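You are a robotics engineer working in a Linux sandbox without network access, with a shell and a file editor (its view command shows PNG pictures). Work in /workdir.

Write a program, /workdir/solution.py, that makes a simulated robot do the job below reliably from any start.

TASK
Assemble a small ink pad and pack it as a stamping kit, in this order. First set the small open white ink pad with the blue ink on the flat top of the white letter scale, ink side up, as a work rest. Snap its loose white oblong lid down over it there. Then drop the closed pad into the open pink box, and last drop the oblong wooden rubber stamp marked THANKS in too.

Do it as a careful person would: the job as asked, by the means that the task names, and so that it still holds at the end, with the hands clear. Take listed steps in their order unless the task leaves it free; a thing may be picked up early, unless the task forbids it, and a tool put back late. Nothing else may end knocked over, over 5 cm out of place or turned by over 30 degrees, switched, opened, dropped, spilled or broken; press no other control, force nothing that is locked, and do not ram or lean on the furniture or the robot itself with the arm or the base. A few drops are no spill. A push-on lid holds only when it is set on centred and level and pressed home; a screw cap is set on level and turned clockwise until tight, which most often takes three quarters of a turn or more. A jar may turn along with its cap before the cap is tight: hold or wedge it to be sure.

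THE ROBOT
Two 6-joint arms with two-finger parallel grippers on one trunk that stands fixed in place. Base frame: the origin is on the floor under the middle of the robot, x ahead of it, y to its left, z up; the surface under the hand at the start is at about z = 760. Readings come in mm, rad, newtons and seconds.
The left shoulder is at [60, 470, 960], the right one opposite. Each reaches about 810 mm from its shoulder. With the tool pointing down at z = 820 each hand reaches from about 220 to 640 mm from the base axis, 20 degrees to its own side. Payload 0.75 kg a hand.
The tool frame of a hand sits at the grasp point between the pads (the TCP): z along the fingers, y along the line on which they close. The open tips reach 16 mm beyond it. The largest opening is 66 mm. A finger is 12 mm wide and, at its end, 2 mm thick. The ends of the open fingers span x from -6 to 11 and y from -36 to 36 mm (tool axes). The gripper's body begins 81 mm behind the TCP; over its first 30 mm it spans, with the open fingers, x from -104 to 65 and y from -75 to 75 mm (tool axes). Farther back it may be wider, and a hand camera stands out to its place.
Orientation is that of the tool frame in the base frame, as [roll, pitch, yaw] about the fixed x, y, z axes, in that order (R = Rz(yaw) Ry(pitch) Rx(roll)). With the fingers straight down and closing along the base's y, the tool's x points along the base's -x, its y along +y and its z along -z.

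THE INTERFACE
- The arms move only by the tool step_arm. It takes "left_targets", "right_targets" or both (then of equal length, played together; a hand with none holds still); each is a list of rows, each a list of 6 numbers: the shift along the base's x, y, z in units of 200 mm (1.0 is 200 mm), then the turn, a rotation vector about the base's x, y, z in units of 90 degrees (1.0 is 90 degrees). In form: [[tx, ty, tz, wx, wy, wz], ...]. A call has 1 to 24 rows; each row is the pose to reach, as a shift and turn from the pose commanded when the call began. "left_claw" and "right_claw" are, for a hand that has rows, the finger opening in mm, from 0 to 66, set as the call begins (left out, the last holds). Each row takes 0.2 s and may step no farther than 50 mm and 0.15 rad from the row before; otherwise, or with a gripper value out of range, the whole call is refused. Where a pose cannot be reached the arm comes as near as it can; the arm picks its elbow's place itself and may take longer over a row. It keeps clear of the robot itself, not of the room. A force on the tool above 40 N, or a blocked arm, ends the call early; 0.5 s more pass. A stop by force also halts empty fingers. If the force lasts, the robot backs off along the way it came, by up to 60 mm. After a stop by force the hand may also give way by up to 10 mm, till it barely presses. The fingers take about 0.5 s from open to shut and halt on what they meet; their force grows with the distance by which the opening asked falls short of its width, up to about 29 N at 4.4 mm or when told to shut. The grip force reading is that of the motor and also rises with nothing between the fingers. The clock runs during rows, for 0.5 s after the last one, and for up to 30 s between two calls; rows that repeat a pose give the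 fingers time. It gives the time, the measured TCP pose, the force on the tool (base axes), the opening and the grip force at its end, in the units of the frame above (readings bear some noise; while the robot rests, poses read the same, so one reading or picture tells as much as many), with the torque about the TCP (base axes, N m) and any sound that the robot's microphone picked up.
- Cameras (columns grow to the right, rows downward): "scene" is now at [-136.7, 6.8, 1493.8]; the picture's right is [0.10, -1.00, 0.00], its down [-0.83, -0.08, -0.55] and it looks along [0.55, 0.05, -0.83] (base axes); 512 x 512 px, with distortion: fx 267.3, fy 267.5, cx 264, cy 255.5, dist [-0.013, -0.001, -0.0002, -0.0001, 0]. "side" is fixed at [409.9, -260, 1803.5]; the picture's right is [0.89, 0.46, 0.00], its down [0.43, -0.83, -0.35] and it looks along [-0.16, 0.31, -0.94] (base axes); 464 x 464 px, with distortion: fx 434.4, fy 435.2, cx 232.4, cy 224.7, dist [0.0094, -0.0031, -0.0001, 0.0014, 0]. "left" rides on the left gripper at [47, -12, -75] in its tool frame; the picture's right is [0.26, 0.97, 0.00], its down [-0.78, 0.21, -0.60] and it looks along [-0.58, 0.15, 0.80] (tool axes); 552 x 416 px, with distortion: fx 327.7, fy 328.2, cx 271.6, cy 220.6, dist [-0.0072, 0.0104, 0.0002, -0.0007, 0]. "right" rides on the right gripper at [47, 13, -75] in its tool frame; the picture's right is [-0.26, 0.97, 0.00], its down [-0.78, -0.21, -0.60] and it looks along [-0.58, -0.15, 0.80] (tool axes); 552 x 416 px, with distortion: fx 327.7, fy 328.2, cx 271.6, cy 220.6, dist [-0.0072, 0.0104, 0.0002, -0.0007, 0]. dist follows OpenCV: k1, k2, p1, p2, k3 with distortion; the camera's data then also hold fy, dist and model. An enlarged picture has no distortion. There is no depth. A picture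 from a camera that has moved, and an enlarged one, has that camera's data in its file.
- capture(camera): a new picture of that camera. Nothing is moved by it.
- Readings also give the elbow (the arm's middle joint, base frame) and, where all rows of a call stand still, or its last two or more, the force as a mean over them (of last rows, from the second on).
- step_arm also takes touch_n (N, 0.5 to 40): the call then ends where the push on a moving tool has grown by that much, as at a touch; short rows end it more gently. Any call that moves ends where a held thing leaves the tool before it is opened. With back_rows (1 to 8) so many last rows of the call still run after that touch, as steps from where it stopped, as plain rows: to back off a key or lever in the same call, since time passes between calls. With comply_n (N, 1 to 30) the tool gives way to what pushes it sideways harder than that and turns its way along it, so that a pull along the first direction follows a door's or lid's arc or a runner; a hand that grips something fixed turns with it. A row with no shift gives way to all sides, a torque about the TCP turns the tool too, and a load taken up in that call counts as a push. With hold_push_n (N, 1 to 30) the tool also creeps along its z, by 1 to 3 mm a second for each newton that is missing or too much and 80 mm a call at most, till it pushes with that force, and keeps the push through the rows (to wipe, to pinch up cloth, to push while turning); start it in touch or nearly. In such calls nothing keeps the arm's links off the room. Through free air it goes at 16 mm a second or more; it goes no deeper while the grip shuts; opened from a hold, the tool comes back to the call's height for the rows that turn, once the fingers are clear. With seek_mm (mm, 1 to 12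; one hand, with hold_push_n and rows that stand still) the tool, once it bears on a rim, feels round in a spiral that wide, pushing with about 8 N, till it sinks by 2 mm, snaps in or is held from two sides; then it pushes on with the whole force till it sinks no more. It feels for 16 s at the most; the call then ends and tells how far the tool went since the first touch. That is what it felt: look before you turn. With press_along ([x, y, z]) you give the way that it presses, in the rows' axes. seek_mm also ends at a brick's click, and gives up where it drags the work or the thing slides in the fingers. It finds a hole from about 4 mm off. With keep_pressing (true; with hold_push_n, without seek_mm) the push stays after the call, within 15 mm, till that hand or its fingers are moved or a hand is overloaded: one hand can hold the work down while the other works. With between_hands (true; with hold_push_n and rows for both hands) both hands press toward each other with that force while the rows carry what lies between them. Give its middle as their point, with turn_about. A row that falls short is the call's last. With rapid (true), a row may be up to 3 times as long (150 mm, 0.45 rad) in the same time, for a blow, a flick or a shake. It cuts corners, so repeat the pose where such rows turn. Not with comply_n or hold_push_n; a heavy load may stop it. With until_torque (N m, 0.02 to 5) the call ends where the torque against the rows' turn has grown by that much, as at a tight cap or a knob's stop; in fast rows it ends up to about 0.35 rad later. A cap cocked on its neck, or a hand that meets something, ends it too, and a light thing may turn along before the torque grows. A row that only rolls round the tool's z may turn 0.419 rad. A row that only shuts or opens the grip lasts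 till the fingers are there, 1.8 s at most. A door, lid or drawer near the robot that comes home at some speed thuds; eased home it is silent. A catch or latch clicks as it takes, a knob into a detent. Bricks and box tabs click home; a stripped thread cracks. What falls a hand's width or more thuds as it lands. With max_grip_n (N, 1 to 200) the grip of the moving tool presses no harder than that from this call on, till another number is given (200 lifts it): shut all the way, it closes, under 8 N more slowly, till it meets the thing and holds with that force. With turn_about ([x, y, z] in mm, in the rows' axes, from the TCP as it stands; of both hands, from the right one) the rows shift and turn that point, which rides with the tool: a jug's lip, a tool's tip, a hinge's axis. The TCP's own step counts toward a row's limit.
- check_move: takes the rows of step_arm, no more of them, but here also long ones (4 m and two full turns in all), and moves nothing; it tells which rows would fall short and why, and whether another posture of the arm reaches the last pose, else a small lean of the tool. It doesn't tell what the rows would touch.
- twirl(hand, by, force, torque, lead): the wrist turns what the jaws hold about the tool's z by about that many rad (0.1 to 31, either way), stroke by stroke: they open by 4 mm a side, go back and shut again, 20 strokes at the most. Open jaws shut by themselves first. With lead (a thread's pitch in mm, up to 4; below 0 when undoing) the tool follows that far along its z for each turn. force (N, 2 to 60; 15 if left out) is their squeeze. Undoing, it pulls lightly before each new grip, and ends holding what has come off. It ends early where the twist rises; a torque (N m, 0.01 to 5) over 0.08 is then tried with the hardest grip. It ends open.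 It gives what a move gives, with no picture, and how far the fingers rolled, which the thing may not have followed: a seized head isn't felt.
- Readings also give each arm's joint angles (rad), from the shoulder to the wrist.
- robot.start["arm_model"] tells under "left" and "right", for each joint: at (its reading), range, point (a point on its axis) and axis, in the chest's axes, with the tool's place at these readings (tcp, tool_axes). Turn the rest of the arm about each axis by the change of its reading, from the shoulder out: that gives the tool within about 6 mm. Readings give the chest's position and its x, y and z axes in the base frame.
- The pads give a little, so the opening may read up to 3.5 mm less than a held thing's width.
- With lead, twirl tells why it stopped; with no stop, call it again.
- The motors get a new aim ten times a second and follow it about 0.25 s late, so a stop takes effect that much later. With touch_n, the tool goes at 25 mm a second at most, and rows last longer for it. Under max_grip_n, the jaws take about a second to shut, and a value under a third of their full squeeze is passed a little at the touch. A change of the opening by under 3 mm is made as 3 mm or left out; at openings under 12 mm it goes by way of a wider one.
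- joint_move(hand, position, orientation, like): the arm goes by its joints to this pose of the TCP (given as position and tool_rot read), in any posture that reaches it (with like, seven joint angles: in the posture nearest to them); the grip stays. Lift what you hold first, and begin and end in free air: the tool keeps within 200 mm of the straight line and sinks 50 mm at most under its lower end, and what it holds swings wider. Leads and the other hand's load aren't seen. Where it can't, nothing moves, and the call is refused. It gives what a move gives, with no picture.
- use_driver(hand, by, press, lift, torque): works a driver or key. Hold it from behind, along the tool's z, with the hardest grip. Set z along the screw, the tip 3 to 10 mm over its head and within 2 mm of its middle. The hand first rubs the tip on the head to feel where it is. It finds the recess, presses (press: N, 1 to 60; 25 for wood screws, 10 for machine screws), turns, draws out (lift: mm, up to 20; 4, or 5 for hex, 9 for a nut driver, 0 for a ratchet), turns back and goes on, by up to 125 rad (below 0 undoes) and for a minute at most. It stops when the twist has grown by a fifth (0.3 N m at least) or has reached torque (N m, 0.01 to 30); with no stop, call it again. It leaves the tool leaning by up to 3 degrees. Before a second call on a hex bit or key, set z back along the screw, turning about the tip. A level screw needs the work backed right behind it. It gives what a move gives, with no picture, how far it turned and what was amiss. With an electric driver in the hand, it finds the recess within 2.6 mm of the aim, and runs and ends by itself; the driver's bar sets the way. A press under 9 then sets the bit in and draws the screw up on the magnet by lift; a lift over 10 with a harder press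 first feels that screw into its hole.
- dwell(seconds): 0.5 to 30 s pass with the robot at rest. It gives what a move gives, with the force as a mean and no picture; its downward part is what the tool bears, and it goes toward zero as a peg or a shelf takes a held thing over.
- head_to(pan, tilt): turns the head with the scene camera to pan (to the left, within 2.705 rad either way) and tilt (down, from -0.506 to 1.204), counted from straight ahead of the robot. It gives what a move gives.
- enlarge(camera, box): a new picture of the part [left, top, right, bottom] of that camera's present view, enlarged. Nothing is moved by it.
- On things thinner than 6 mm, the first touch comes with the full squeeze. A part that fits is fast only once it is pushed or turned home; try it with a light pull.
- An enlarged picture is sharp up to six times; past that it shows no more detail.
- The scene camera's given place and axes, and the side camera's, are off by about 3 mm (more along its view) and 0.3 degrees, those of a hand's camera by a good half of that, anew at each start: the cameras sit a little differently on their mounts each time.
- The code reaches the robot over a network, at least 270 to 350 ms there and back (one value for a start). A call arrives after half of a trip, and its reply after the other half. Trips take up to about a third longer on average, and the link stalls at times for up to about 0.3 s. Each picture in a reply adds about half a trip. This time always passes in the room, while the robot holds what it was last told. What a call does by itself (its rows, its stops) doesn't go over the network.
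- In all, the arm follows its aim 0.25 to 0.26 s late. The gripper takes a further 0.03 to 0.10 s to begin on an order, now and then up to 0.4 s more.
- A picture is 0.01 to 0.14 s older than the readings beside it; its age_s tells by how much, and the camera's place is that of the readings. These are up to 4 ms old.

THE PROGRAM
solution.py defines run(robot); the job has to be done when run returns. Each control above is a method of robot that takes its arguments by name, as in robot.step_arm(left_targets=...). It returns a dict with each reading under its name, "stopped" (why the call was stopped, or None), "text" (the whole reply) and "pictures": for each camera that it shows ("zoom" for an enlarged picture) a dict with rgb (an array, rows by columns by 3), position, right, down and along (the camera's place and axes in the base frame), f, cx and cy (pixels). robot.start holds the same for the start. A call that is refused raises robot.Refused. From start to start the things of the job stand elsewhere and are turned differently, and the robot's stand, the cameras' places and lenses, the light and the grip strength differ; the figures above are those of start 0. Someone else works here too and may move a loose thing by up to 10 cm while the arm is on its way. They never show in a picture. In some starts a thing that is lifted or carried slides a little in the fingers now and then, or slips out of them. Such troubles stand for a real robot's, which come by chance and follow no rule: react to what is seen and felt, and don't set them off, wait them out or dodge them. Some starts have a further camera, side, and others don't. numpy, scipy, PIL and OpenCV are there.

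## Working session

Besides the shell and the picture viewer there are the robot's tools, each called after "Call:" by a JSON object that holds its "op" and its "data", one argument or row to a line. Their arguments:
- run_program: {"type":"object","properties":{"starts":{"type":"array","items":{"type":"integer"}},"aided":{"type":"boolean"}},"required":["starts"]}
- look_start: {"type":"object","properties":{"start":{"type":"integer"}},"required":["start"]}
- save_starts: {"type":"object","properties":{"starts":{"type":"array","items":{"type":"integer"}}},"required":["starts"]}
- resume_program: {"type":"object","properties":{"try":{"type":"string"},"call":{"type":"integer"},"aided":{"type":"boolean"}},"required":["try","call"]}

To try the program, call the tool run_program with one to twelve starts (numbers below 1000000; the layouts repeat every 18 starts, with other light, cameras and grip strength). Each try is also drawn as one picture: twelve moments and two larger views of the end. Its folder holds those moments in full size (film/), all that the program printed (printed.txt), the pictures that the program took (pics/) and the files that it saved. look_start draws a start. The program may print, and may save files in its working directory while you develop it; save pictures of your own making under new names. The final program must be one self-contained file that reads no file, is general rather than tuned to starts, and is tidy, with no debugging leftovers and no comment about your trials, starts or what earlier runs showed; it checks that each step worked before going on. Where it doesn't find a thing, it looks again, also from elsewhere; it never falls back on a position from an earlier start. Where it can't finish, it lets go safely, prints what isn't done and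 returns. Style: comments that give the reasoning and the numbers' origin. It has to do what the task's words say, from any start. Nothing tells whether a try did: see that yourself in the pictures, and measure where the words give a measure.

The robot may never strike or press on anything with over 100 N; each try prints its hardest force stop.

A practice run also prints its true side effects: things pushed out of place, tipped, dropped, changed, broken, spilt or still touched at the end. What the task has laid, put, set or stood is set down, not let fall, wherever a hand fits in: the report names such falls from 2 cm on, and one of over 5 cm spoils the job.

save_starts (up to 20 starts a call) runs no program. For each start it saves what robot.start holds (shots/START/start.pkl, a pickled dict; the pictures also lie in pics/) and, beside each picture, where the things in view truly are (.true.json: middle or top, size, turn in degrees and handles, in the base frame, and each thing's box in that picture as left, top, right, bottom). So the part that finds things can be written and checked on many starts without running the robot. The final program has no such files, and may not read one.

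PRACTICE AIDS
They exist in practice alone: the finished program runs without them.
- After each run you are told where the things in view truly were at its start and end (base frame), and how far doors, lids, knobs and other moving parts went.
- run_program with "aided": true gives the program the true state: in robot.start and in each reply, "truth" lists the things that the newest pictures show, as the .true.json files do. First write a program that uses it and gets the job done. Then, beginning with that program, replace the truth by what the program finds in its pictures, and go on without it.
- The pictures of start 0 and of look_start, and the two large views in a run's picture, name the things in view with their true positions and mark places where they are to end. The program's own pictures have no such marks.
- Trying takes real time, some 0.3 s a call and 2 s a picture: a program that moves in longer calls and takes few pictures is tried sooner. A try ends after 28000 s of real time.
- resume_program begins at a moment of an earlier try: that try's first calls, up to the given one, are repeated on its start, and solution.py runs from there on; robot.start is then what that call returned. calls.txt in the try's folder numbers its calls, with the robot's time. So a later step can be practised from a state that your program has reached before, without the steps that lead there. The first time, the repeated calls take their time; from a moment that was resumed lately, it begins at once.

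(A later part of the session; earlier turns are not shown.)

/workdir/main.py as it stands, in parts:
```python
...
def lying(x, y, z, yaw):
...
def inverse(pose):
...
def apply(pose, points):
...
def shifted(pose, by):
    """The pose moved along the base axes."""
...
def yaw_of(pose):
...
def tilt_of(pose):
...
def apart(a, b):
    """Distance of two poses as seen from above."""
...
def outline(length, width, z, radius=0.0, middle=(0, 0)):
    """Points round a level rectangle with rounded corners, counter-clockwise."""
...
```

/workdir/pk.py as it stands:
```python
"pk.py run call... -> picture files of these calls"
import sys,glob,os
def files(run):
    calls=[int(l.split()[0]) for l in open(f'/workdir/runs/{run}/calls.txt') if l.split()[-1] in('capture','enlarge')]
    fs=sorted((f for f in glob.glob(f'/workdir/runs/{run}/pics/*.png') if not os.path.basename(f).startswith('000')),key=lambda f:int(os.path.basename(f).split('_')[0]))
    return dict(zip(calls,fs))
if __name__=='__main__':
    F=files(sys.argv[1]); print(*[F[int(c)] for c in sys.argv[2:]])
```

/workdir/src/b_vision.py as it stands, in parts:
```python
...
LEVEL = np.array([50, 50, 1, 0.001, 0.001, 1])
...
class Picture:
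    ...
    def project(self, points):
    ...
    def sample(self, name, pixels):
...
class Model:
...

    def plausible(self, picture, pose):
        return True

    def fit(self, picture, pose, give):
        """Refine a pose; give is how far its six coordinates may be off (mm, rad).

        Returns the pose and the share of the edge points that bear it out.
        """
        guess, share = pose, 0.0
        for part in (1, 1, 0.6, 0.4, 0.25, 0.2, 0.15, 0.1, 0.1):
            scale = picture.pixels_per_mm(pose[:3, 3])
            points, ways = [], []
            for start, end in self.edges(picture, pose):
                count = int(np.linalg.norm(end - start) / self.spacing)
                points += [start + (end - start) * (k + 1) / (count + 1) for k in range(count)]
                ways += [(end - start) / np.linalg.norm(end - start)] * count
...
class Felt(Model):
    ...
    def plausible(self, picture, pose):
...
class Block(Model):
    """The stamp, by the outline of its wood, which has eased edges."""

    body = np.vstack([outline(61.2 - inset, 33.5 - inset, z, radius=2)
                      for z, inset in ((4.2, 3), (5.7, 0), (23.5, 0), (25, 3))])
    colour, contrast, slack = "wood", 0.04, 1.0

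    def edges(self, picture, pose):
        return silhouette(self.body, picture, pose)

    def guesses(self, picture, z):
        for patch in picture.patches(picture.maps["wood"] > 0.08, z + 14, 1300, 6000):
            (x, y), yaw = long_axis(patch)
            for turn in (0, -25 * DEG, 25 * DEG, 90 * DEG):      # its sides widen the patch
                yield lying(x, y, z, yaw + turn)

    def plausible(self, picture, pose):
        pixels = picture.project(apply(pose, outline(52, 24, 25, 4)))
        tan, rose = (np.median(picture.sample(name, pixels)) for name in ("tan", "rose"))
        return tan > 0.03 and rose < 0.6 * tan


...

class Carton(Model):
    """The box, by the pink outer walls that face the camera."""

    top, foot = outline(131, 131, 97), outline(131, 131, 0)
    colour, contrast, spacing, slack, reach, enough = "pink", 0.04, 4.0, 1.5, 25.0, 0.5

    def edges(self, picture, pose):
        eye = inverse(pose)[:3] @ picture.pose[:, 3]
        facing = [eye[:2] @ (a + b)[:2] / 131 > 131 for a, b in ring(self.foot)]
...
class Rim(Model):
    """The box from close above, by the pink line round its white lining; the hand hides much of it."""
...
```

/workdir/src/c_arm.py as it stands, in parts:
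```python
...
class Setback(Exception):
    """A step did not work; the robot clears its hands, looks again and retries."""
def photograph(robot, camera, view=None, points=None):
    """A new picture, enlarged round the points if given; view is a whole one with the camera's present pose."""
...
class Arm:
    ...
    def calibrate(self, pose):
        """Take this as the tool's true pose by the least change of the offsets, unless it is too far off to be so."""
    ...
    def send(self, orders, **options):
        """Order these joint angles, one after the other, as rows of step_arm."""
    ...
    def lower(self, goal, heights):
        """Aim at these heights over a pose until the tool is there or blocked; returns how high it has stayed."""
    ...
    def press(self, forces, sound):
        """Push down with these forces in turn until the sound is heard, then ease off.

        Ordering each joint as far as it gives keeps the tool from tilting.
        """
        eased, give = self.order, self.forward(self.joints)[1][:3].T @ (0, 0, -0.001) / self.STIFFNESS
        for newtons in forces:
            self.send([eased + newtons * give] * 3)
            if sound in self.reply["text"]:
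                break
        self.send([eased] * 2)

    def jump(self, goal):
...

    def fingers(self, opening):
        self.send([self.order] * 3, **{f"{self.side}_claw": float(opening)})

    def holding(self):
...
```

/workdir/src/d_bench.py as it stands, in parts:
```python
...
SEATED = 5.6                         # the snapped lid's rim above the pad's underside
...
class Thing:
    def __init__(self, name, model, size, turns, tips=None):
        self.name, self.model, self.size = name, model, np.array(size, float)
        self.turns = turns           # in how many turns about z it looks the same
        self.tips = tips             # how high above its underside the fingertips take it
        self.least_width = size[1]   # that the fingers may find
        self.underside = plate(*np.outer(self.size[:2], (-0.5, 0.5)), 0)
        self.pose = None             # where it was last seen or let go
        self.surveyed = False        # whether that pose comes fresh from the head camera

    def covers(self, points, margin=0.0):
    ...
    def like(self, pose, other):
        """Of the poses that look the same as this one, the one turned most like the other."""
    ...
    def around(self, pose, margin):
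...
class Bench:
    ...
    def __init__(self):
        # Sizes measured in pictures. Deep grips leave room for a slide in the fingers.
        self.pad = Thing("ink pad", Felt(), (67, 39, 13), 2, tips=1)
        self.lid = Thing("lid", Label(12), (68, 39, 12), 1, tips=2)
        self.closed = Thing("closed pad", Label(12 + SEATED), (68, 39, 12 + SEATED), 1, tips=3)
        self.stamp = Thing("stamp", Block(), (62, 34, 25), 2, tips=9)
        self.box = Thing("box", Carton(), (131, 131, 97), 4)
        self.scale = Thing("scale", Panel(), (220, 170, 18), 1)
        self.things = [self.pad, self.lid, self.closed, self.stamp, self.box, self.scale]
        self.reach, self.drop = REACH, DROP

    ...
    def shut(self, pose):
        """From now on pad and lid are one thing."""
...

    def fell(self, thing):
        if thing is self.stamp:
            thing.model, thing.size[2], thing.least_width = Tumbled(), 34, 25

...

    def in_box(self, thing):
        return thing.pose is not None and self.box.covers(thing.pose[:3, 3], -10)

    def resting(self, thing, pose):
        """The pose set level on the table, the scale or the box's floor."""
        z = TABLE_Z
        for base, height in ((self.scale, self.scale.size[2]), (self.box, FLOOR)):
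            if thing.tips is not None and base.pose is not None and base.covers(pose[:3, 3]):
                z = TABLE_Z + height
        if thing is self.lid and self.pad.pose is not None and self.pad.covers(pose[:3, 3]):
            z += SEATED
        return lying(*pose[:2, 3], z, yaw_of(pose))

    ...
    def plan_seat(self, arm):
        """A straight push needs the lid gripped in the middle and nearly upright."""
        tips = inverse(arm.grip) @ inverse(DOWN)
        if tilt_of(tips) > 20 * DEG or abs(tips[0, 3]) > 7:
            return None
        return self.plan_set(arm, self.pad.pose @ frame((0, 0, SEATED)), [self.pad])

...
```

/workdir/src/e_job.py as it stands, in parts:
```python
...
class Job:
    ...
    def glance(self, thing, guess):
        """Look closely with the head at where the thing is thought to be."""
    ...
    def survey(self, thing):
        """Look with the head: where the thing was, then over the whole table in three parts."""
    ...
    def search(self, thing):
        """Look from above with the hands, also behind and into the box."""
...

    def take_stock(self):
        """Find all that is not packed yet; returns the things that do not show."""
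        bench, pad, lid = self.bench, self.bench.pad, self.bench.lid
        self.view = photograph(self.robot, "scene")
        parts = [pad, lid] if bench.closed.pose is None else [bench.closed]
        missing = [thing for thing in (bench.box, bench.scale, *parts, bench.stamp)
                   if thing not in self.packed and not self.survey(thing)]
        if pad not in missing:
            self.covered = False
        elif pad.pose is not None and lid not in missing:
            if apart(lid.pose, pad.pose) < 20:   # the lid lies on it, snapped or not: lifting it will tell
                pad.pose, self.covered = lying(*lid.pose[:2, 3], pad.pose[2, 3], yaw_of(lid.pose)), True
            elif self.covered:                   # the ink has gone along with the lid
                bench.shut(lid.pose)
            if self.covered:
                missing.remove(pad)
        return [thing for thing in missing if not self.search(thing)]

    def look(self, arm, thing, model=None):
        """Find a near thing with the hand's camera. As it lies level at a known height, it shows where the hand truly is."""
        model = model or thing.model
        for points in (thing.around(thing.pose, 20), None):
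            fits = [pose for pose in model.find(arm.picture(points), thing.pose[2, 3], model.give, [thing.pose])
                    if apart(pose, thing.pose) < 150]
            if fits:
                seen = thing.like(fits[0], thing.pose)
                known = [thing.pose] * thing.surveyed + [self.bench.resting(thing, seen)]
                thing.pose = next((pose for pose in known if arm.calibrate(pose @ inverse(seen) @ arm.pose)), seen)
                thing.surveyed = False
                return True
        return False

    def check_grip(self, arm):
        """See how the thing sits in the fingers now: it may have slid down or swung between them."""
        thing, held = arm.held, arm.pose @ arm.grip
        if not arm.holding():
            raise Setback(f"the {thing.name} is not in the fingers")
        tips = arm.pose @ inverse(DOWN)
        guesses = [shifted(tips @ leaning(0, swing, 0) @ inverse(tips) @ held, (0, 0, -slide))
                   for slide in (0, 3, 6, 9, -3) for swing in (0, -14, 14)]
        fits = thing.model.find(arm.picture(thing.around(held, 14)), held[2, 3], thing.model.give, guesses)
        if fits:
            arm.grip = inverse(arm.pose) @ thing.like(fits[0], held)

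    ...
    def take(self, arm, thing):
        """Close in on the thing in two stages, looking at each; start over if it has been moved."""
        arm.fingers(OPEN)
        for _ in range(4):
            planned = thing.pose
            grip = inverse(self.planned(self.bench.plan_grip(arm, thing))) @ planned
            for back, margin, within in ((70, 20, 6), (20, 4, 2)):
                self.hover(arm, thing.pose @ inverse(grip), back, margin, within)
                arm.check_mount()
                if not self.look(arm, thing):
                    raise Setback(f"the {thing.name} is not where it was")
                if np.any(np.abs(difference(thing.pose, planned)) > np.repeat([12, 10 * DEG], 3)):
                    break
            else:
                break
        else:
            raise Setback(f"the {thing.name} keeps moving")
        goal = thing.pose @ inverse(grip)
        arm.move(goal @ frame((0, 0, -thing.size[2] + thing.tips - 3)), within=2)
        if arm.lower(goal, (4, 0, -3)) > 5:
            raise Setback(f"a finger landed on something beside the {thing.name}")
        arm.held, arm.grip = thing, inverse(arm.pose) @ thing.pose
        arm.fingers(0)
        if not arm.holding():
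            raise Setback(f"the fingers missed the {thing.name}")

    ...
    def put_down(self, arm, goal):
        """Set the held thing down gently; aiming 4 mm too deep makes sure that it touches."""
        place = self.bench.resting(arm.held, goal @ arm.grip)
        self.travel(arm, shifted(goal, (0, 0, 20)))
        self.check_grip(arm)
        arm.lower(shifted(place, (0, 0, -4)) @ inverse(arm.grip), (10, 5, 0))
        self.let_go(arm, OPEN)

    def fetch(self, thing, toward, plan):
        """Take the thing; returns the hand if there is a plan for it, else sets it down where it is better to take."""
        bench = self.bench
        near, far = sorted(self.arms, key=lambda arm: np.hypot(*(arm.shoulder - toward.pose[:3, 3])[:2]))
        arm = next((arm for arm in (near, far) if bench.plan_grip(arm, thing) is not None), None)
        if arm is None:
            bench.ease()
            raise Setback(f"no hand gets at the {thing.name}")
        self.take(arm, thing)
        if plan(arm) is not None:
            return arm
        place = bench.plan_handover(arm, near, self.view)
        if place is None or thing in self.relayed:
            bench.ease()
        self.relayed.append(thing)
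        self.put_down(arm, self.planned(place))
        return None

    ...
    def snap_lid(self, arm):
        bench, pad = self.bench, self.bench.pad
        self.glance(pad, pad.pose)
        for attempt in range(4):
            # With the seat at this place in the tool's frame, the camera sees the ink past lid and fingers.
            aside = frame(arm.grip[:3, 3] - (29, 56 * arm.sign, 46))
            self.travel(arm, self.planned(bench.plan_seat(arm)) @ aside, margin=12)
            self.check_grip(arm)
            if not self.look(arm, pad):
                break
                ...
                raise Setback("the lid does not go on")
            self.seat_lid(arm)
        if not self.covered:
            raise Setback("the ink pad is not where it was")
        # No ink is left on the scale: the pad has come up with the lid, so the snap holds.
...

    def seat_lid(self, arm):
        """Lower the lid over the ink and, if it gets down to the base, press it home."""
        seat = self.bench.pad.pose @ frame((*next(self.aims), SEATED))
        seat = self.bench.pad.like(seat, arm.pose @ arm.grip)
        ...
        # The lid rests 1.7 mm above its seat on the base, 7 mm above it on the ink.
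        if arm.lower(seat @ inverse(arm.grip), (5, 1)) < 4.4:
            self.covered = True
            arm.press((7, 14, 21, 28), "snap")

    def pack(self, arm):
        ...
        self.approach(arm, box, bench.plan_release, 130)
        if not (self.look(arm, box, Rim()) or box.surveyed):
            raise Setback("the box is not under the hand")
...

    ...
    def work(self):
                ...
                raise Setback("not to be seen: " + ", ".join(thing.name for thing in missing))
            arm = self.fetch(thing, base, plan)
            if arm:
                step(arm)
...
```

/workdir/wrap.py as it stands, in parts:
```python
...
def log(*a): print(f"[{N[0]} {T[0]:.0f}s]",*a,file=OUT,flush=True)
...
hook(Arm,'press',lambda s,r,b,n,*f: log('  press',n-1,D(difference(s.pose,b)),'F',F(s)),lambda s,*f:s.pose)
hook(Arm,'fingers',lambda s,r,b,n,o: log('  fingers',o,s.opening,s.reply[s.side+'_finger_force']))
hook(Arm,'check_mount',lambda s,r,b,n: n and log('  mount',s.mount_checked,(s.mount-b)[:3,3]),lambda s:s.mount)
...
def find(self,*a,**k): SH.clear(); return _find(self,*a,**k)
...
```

View /workdir/pics/a.png

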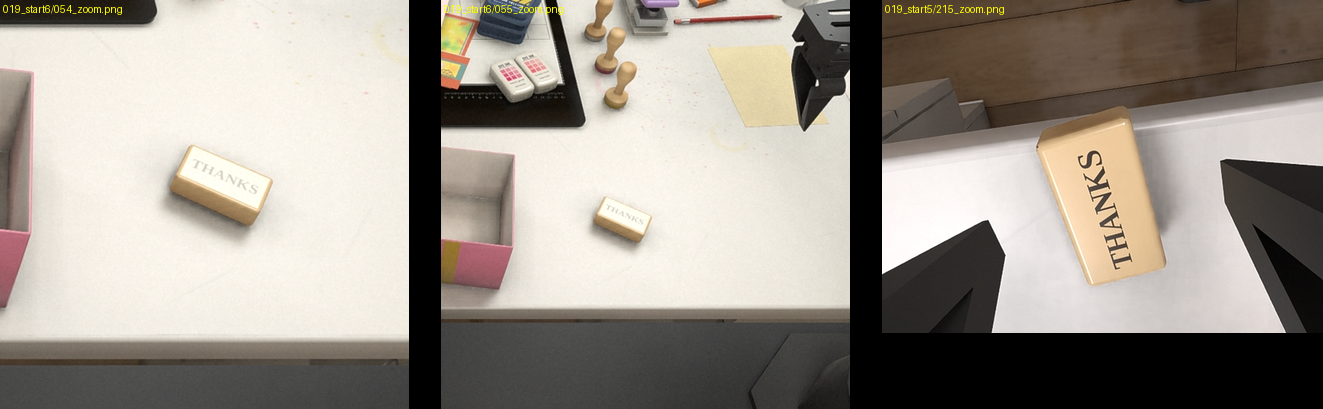

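```bash
cd /workdir && python3 - <<'E'
f='/workdir/src/b_vision.py'; s=open(f).read()
a=s.index('    def plausible(self, picture, pose):\n        pixels = picture.project(apply(pose, outline(52, 24, 25, 4)))'); b=s.index('class Carton(Model):')
s=s[:a]+'''    def plausible(self, picture, pose):
        """It is tan rather than pink, at least on its sides: glare can turn its top white."""
        pixels = picture.project(apply(pose, np.vstack([outline(58, 30, z, 8) for z in (10, 18, 25)])))
        tan, rose = picture.sample("tan", pixels), picture.sample("rose", pixels)
        return np.mean((tan > 0.03) & (rose < self.redness * tan)) > 0.3


class Tumbled(Block):
    """The stamp after a fall, with any long face up: a block midway between its width and its height."""

    body = np.vstack([outline(60, 29, z, radius=2) for z in (2, 28)])
    slack, give, redness = 3.5, LEVEL, 1.0       # its red rubber may show


'''+s[b:]
s=s.replace('''    colour, contrast, slack = "wood", 0.04, 1.0
''','''    colour, contrast, slack, redness = "wood", 0.04, 1.0, 0.6
''')
open(f,'w').write(s)

f='/workdir/src/c_arm.py'; s=open(f).read()
s=s.replace('''    def fingers(self, opening):
        self.send([self.order] * 3, **{f"{self.side}_claw": float(opening)})
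''','''    def fingers(self, opening, newtons=200):
        self.send([self.order] * 3, max_grip_n=newtons, **{f"{self.side}_claw": float(opening)})
''')
open(f,'w').write(s)

f='/workdir/src/d_bench.py'; s=open(f).read()
s=s.replace("def __init__(self, name, model, size, turns, tips=None):","def __init__(self, name, model, size, turns, tips=None, squeeze=200):")
s=s.replace('''        self.least_width =''','''        self.squeeze = squeeze       # with at most so many newtons
        self.least_width =''')
s=s.replace('''        # Sizes measured in pictures. Deep grips leave room for a slide in the fingers.
''','''        # Sizes measured in pictures. Deep grips leave room for a slide in the fingers;
        # the full squeeze across the closed pad's seam can pop its lid.
''')
s=s.replace("(68, 39, 12 + SEATED), 1, tips=3)","(68, 39, 12 + SEATED), 1, tips=3, squeeze=12)")
s=s.replace('''    def fell(self, thing):''','''    def unshut(self):
        self.lid.pose, self.closed.pose = self.closed.pose, None

    def fell(self, thing):''')
s=s.replace('''        if thing is self.lid and self.pad.pose is not None and self.pad.covers(pose[:3, 3]):
            z += SEATED
''','''        if thing is self.lid and self.on_pad(pose):
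            z += SEATED
''')
s=s.replace('''    def in_box(self, thing):''','''    def on_pad(self, pose):
        return pose is not None and self.pad.pose is not None and apart(pose, self.pad.pose) < 25

    def in_box(self, thing):''')
open(f,'w').write(s)

f='/workdir/src/e_job.py'; s=open(f).read()
a=s.index('    def take_stock(self):'); b=s.index('    def check_grip(self, arm):')
s=s[:a]+'''    def take_stock(self):
        """Find all that is not packed yet; returns the things that do not show."""
        bench, pad, lid = self.bench, self.bench.pad, self.bench.lid
        self.view = photograph(self.robot, "scene")
        missing = [thing for thing in (bench.box, bench.scale) if not self.survey(thing)]
        inky = bench.closed not in self.packed and self.survey(pad)
        if inky and bench.closed.pose is not None:
            bench.unshut()
        top = lid if bench.closed.pose is None else bench.closed
        missing += [thing for thing in (top, bench.stamp) if thing not in self.packed and not self.survey(thing)]
        missing = [thing for thing in missing
                   if (thing is bench.stamp and top not in self.packed) or not self.search(thing)]
        if inky:
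            self.covered = False
        elif top is lid and bench.on_pad(lid.pose):          # snapped or not: lifting the lid will tell
            pad.pose, self.covered = lying(*lid.pose[:2, 3], pad.pose[2, 3], yaw_of(lid.pose)), True
        elif top is lid and self.search(pad):
            self.covered = False
        elif top is lid and self.covered and lid not in missing:         # the ink has gone along with the lid
            bench.shut(lid.pose)
        elif top is lid:
            missing.append(pad)
        return missing

    def look(self, arm, thing, model=None):
        """Find a near thing with the hand's camera. As it lies level at a known height, it shows where the hand truly is."""
        model, askew = model or thing.model, []
        for points in (thing.around(thing.pose, 20), None):
            picture = arm.picture(points)
            for seen in model.find(picture, thing.pose[2, 3], model.give, [thing.pose]):
                if apart(seen, thing.pose) < 150:
                    seen = thing.like(seen, thing.pose)
                    for pose in [thing.pose] * thing.surveyed + [self.bench.resting(thing, seen)]:
                        if arm.calibrate(pose @ inverse(seen) @ arm.pose):
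                            thing.pose, thing.surveyed = pose, False
                            return True
                    askew.append(seen)
        if askew:                                # it may lie on something; an outline alone can also mislead
            level = model.find(picture, thing.pose[2, 3], LEVEL, [thing.pose])
            thing.pose = next((thing.like(pose, thing.pose) for pose in level if apart(pose, askew[0]) < 30), askew[0])
            thing.surveyed = False
        return bool(askew)

'''+s[b:]
s=s.replace("        arm.fingers(0)\n","        arm.fingers(0, thing.squeeze)\n")
s=s.replace('''        if not (self.look(arm, box, Rim()) or box.surveyed):''','''        if thing is bench.closed and self.glance(bench.pad, thing.pose):
            raise Setback("the lid has come off")
        if not (self.look(arm, box, Rim()) or box.surveyed):''')
s=s.replace('''            arm = self.fetch(thing, base, plan)
            if arm:''','''            if self.covered and self.bench.on_pad(self.bench.lid.pose):
                thing, plan = self.bench.lid, lambda arm: None       # the lid goes aside first
            arm = self.fetch(thing, base, plan)
            if arm:''')
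open(f,'w').write(s)
f='/workdir/wrap.py'; s=open(f).read()
s=s.replace("lambda s,r,b,n,o: log('  fingers'","lambda s,r,b,n,o,*a: log('  fingers'")
open(f,'w').write(s)
E
python3 build.py; cat > seat.py <<'E'
"seat errors from logs"
import sys,re,numpy as np
for f in sys.argv[1:]:
    L=open(f).read().split('\n'); pad=None
    num=lambda s:[float(x) for x in re.findall(r'-?\d+\.?\d*',s)]
    for i,l in enumerate(L):
        if 'look ink pad True' in l: pad=(np.array(num(l.split('True')[1].split('[')[1])[:2]),np.array(num(l.split('TRUE')[1])[:2]),num(l.split('] y')[1])[0])
        if 'SEAT_LID' in l:
            g=next(x for x in L[i:] if 'grip lid' in x)
            e=np.array(num(re.search(r'\] \[([^\]]*)\] y',g).group(1))[:2]); t=np.array(num(g.split('TRUE')[1])[:2])
            d=(t-pad[1])-(e-pad[0]); a=np.radians(pad[2]); R=np.array([[np.cos(a),np.sin(a)],[-np.sin(a),np.cos(a)]])
            lo=next(x for x in L[i:] if ' lower' in x); lo=np.array(num(lo.split('[')[2])); pr=[x for x in L[i:i+12] if 'press' in x or 'snap' in x]
            print(f.split('/')[1],'est err',(R@d).round(1),'ctl',(R@lo[:2]).round(1),'z',lo[2],[re.sub(r'.*s\] +','',x)[:14] for x in pr])
E
python3 seat.py runs/019*/log.txt
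```

```text
019_start1 est err [1.3 0.8] ctl [3.5 0.5] z 5.0 []
019_start1 est err [0.5 1. ] ctl [ 0.5 -0.2] z 2.9 ['! heard: snap', 'press 2 [ 0.5 ']
019_start1 est err [1.  0.5] ctl [0.9 0.1] z 2.3 ['! heard: snap', 'press 2 [-1.1 ']
019_start12 est err [ 0.2 -0.6] ctl [ 0.3 -0.8] z 2.9 ['! heard: snap', 'press 1 [-0.1 ']
019_start14 est err [0.6 0.4] ctl [-1.3  0.2] z 2.6 ['! heard: snap', 'press 2 [ 0.7 ']
019_start3 est err [0.  0.3] ctl [ 0.7 -0.5] z 2.8 ['! heard: snap', 'press 1 [-1.  ']
019_start5 est err [ 0.9 -0.1] ctl [-0.7  0. ] z 2.6 ['! heard: snap', 'press 1 [-0.8 ']
019_start6 est err [ 0.4 -0.4] ctl [0.1 0.2] z 2.5 ['! heard: snap', 'press 2 [-1.2 ']
```

```bash
cd /workdir && sed -n '/SNAP_LID/,/TAKE left closed/p' runs/019_start1/log.txt | grep -v "glance.*True" | sed 's/  */ /g; s/\[ /[/g; s/err .*j5/j5/'| cut -c1-170 | head -42
```

```text
[91 175s] SNAP_LID left
[93 180s] move l 1 [371.6 112.8 829.6] [-0.9 -1.7 0.4][0. -0.1 -0.6] F [-0. -0. -11.] s480
[94 180s] grip lid [-0.4 -0.7 -0.5][-0. -0.3 0. ] [1.6 -0.1 15.3] sh [1.0, 1.0] [369.5 112.3 814.7] y-43.0 t0.4 TRUE [371.0, 108.0] z815.0 y-133.0 t1
[95 180s] look ink pad True 1 [387.8 173.8 778. ] y-42.3 t0.0 j5 1.07 sh [0.91, 0.91] TRUE [388.0, 170.0] z778.0 y-132.0 t0
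[95 180s] SEAT_LID left
[97 185s] move l 2 [389.2 172.7 818.9] [1.5 -0.6 1.7][-0.3 -0.1 -0.1] F [2. -1. -8.] s450
[98 185s] grip lid [-0.1 -0. 0. ][0. -0.1 -0. ] [1.6 -0.1 15.3] sh [1.0, 1.0] [389.3 173.1 805.2] y-42.4 t0.4 TRUE [391.0, 169.0] z804.0 y-132.0 t0
[101 190s] move l 3 [389.2 172.8 810.9] [-0. -0.4 0.1][0. 0.2 -0.1] F [-0. 0. -9.] s449
[103 192s] lower 2 [2.9 -2. 5. ][-0.5 -0.7 -0.1] F [2. 1. 11.]
[104 195s] move l 1 [371.9 112.6 829.3] [-0.6 1.2 -0.6][-0.1 -0.1 0.1] F [0. 1. -9.] s482
[105 195s] grip lid [0.5 0. -0.1][0.1 6.2 0.1] [2.1 -0.1 15.2] sh [1.0, 1.0] [369.6 115.2 813.6] y-42.3 t6.1 TRUE [371.0, 111.0] z809.0 y-132.0 t6
[106 195s] look ink pad True 1 [386.2 174.3 778. ] y-42.1 t0.0 j5 1.07 sh [0.94, 0.94] TRUE [387.0, 170.0] z778.0 y-132.0 t0
[106 195s] SEAT_LID left
[107 199s] move l 1 [386.7 174. 818.9] [1.1 -0.4 -0.8][0.1 0.2 0.1] F [14. -13. -6.] s426
[108 199s] grip lid [0. -0. -0.][0.1 0. 0. ] [2.1 -0.1 15.1] sh [1.0, 1.0] [387.1 173.9 802.8] y-42.0 t0.3 TRUE [389.0, 170.0] z802.0 y-132.0 t0
[112 205s] move l 4 [386.7 174. 810.9] [-0.9 1. 0.3][-0.4 0. -0.3] F [3. -3. 6.] s425
[114 208s] lower 2 [0.2 -0.5 2.9][-0.1 -0.1 -0.4] F [-10. 9. 6.]
[116 210s] ! heard: snap
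[117 212s] ! heard: pop
[117 212s] press 2 [0.5 -0.1 -1. ][0.2 0. 0. ] F [-11. 9. 4.]
[118 214s] move l 1 [366.8 116.4 832.1] [2.3 -1.1 0.8][0.2 0.2 0.1] F [-0. 1. -10.] s455
[119 214s] grip lid [0. 0. -0.][-0. 0. -0.] [2.1 -0.1 15.1] sh [0.99, 0.99] [368.4 115.7 817.7] y-42.0 t0.3 TRUE [370.0, 112.0] z816.0 y-132.0 t0
[120 214s] look ink pad True 1 [386.7 175.2 778. ] y-42.2 t0.0 j5 0.93 sh [0.91, 0.91] TRUE [388.0, 171.0] z778.0 y-132.0 t0
[120 214s] SEAT_LID left
[122 220s] move l 2 [388.6 176.3 818.9] [0.5 0.9 1.2][-0.1 -0.1 -0.1] F [3. -3. 7.] s425
[123 220s] grip lid [-0. 0. 0.1][-0. -0.1 -0. ] [2.1 -0.1 15.2] sh [1.0, 1.0] [388.6 177.5 804.7] y-42.3 t0.2 TRUE [391.0, 173.0] z804.0 y-132.0 t0
[124 222s] move l 1 [388.6 176.3 810.9] [-0.6 -0.3 -0.3][-0.1 -0.1 -0.2] F [-2. 2. 4.] s424
[126 224s] lower 2 [0.7 -0.5 2.3][-0. -0.1 0. ] F [-6. 5. 6.]
[128 227s] ! heard: snap
[129 228s] press 2 [-1.1 -0.2 -0.9][-0. 0. -0.] F [2. -2. 6.]
[131 232s] move l 2 [367.2 117.3 832.2] [0.8 -0.3 0.4][0. 0. 0.] F [-2. 3. -9.] s454
[132 232s] grip lid [0. -0. -0.1][0. -0. 0.] [2.1 -0.1 15.1] sh [1.0, 1.0] [367.4 117.3 817.3] y-42.2 t0.0 TRUE [369.0, 113.0] z816.0 y-132.0 t0
[134 232s] look ink pad False 2 [386.7 175.2 778. ] y-42.2 t0.0 j5 0.91 sh [0.0] TRUE [369.0, 113.0] z811.0 y-132.0 t0
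[134 232s] PUT_DOWN left 
[135 237s] move l 1 [387.3 174.8 818.8] [1. -1.3 0.2][-0.3 0.1 0.1] F [14. -12. -6.] s426
[136 237s] grip closed pad [-0. 0. 0.][-0.1 -0. -0. ] [2.6 -0.1 20.7] sh [1.0, 1.0] [387.7 173.7 798.2] y-42.1 t0.2 TRUE [390.0, 170.0] z803.0 y-132.0 t1
[139 241s] lower 3 [2. -3.4 5. ][-0.4 -0.4 0.4] F [4. -4. 16.]
[140 243s] fingers 54.0 54.1 0.6
[142 254s] move l 2 [283.5 420. 1046. ] [-1.8 0.5 0.6][0.1 -0.4 0.1] F [2. -1. -9.] s366
[143 255s] WORK
[148 255s] TAKE left closed pad
```

```bash
cd /workdir && python3 - <<'E'
f='/workdir/src/c_arm.py'; s=open(f).read()
s=s.replace('''        """Push down with these forces in turn until the sound is heard, then ease off.
''','''        """Push down with these forces in turn until the sound is heard, then ease off; returns whether it was.
''')
s=s.replace('''            if sound in self.reply["text"]:
                break
        self.send([eased] * 2)
''','''            heard = f"heard: {sound}" in self.reply["text"]
            if heard:
                break
        self.send([eased] * 2)
        return heard
''')
open(f,'w').write(s)
f='/workdir/src/d_bench.py'; s=open(f).read()
s=s.replace("(68, 39, 12), 1, tips=2)","(68, 39, 12), 1, tips=3)")
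s=s.replace('''        """A straight push needs the lid gripped in the middle and nearly upright."""''','''        """A straight push needs the lid gripped in the middle and nearly upright, the tips clear of the pad's base."""''')
s=s.replace('''or abs(tips[0, 3]) > 7:''','''or abs(tips[0, 3]) > 7 or tips[2, 3] < 0.8 + 5 * tilt_of(tips):''')
open(f,'w').write(s)
f='/workdir/src/e_job.py'; s=open(f).read()
s=s.replace('''        if arm.lower(goal, (4, 0, -3)) > 5:
''','''        short = arm.lower(goal, (4, 0))
        if short > 1.5 and arm.lower(goal, [-min(short, 4)]) > 5:
''')
s=s.replace('''        """Set the held thing down gently; aiming 4 mm too deep makes sure that it touches."""''','''        """Set the held thing down gently; the tool stays about 1.5 mm above its aim."""''')
s=s.replace("arm.lower(shifted(place, (0, 0, -4)) @ inverse(arm.grip), (10, 5, 0))","arm.lower(place @ inverse(arm.grip), (5, -1.5))")
s=s.replace("if place is None or thing in self.relayed:","if place is None or self.relayed.count(thing) > 1:")
s=s.replace('''        self.glance(pad, pad.pose)
        for attempt''','''        self.glance(pad, pad.pose)
        snapped = False
        for attempt''')
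s=s.replace('''            self.seat_lid(arm)
        if not self.covered:
''','''            snapped = self.seat_lid(arm)
        if not snapped:
''')
s=s.replace('''press it home."""
        seat =''','''press it home; returns whether it snapped."""
        seat =''')
s=s.replace('''        if arm.lower(seat @ inverse(arm.grip), (5, 1)) < 4.4:
            self.covered = True
            arm.press((7, 14, 21, 28), "snap")
''','''        self.covered = arm.lower(seat @ inverse(arm.grip), (5, 1)) < 4.4
        return self.covered and arm.press((7, 14, 21, 28), "snap")
''')
open(f,'w').write(s)
E
python3 build.py; grep -h "heard" runs/0*/log.txt runs/0*/printed.txt | sed 's/.*heard/heard/' | sort | uniq -c | sort -rn | head
```

```text
     12 heard: snap
      4 heard: pop
      1 heard: snap']
      1 heard: pop']
```

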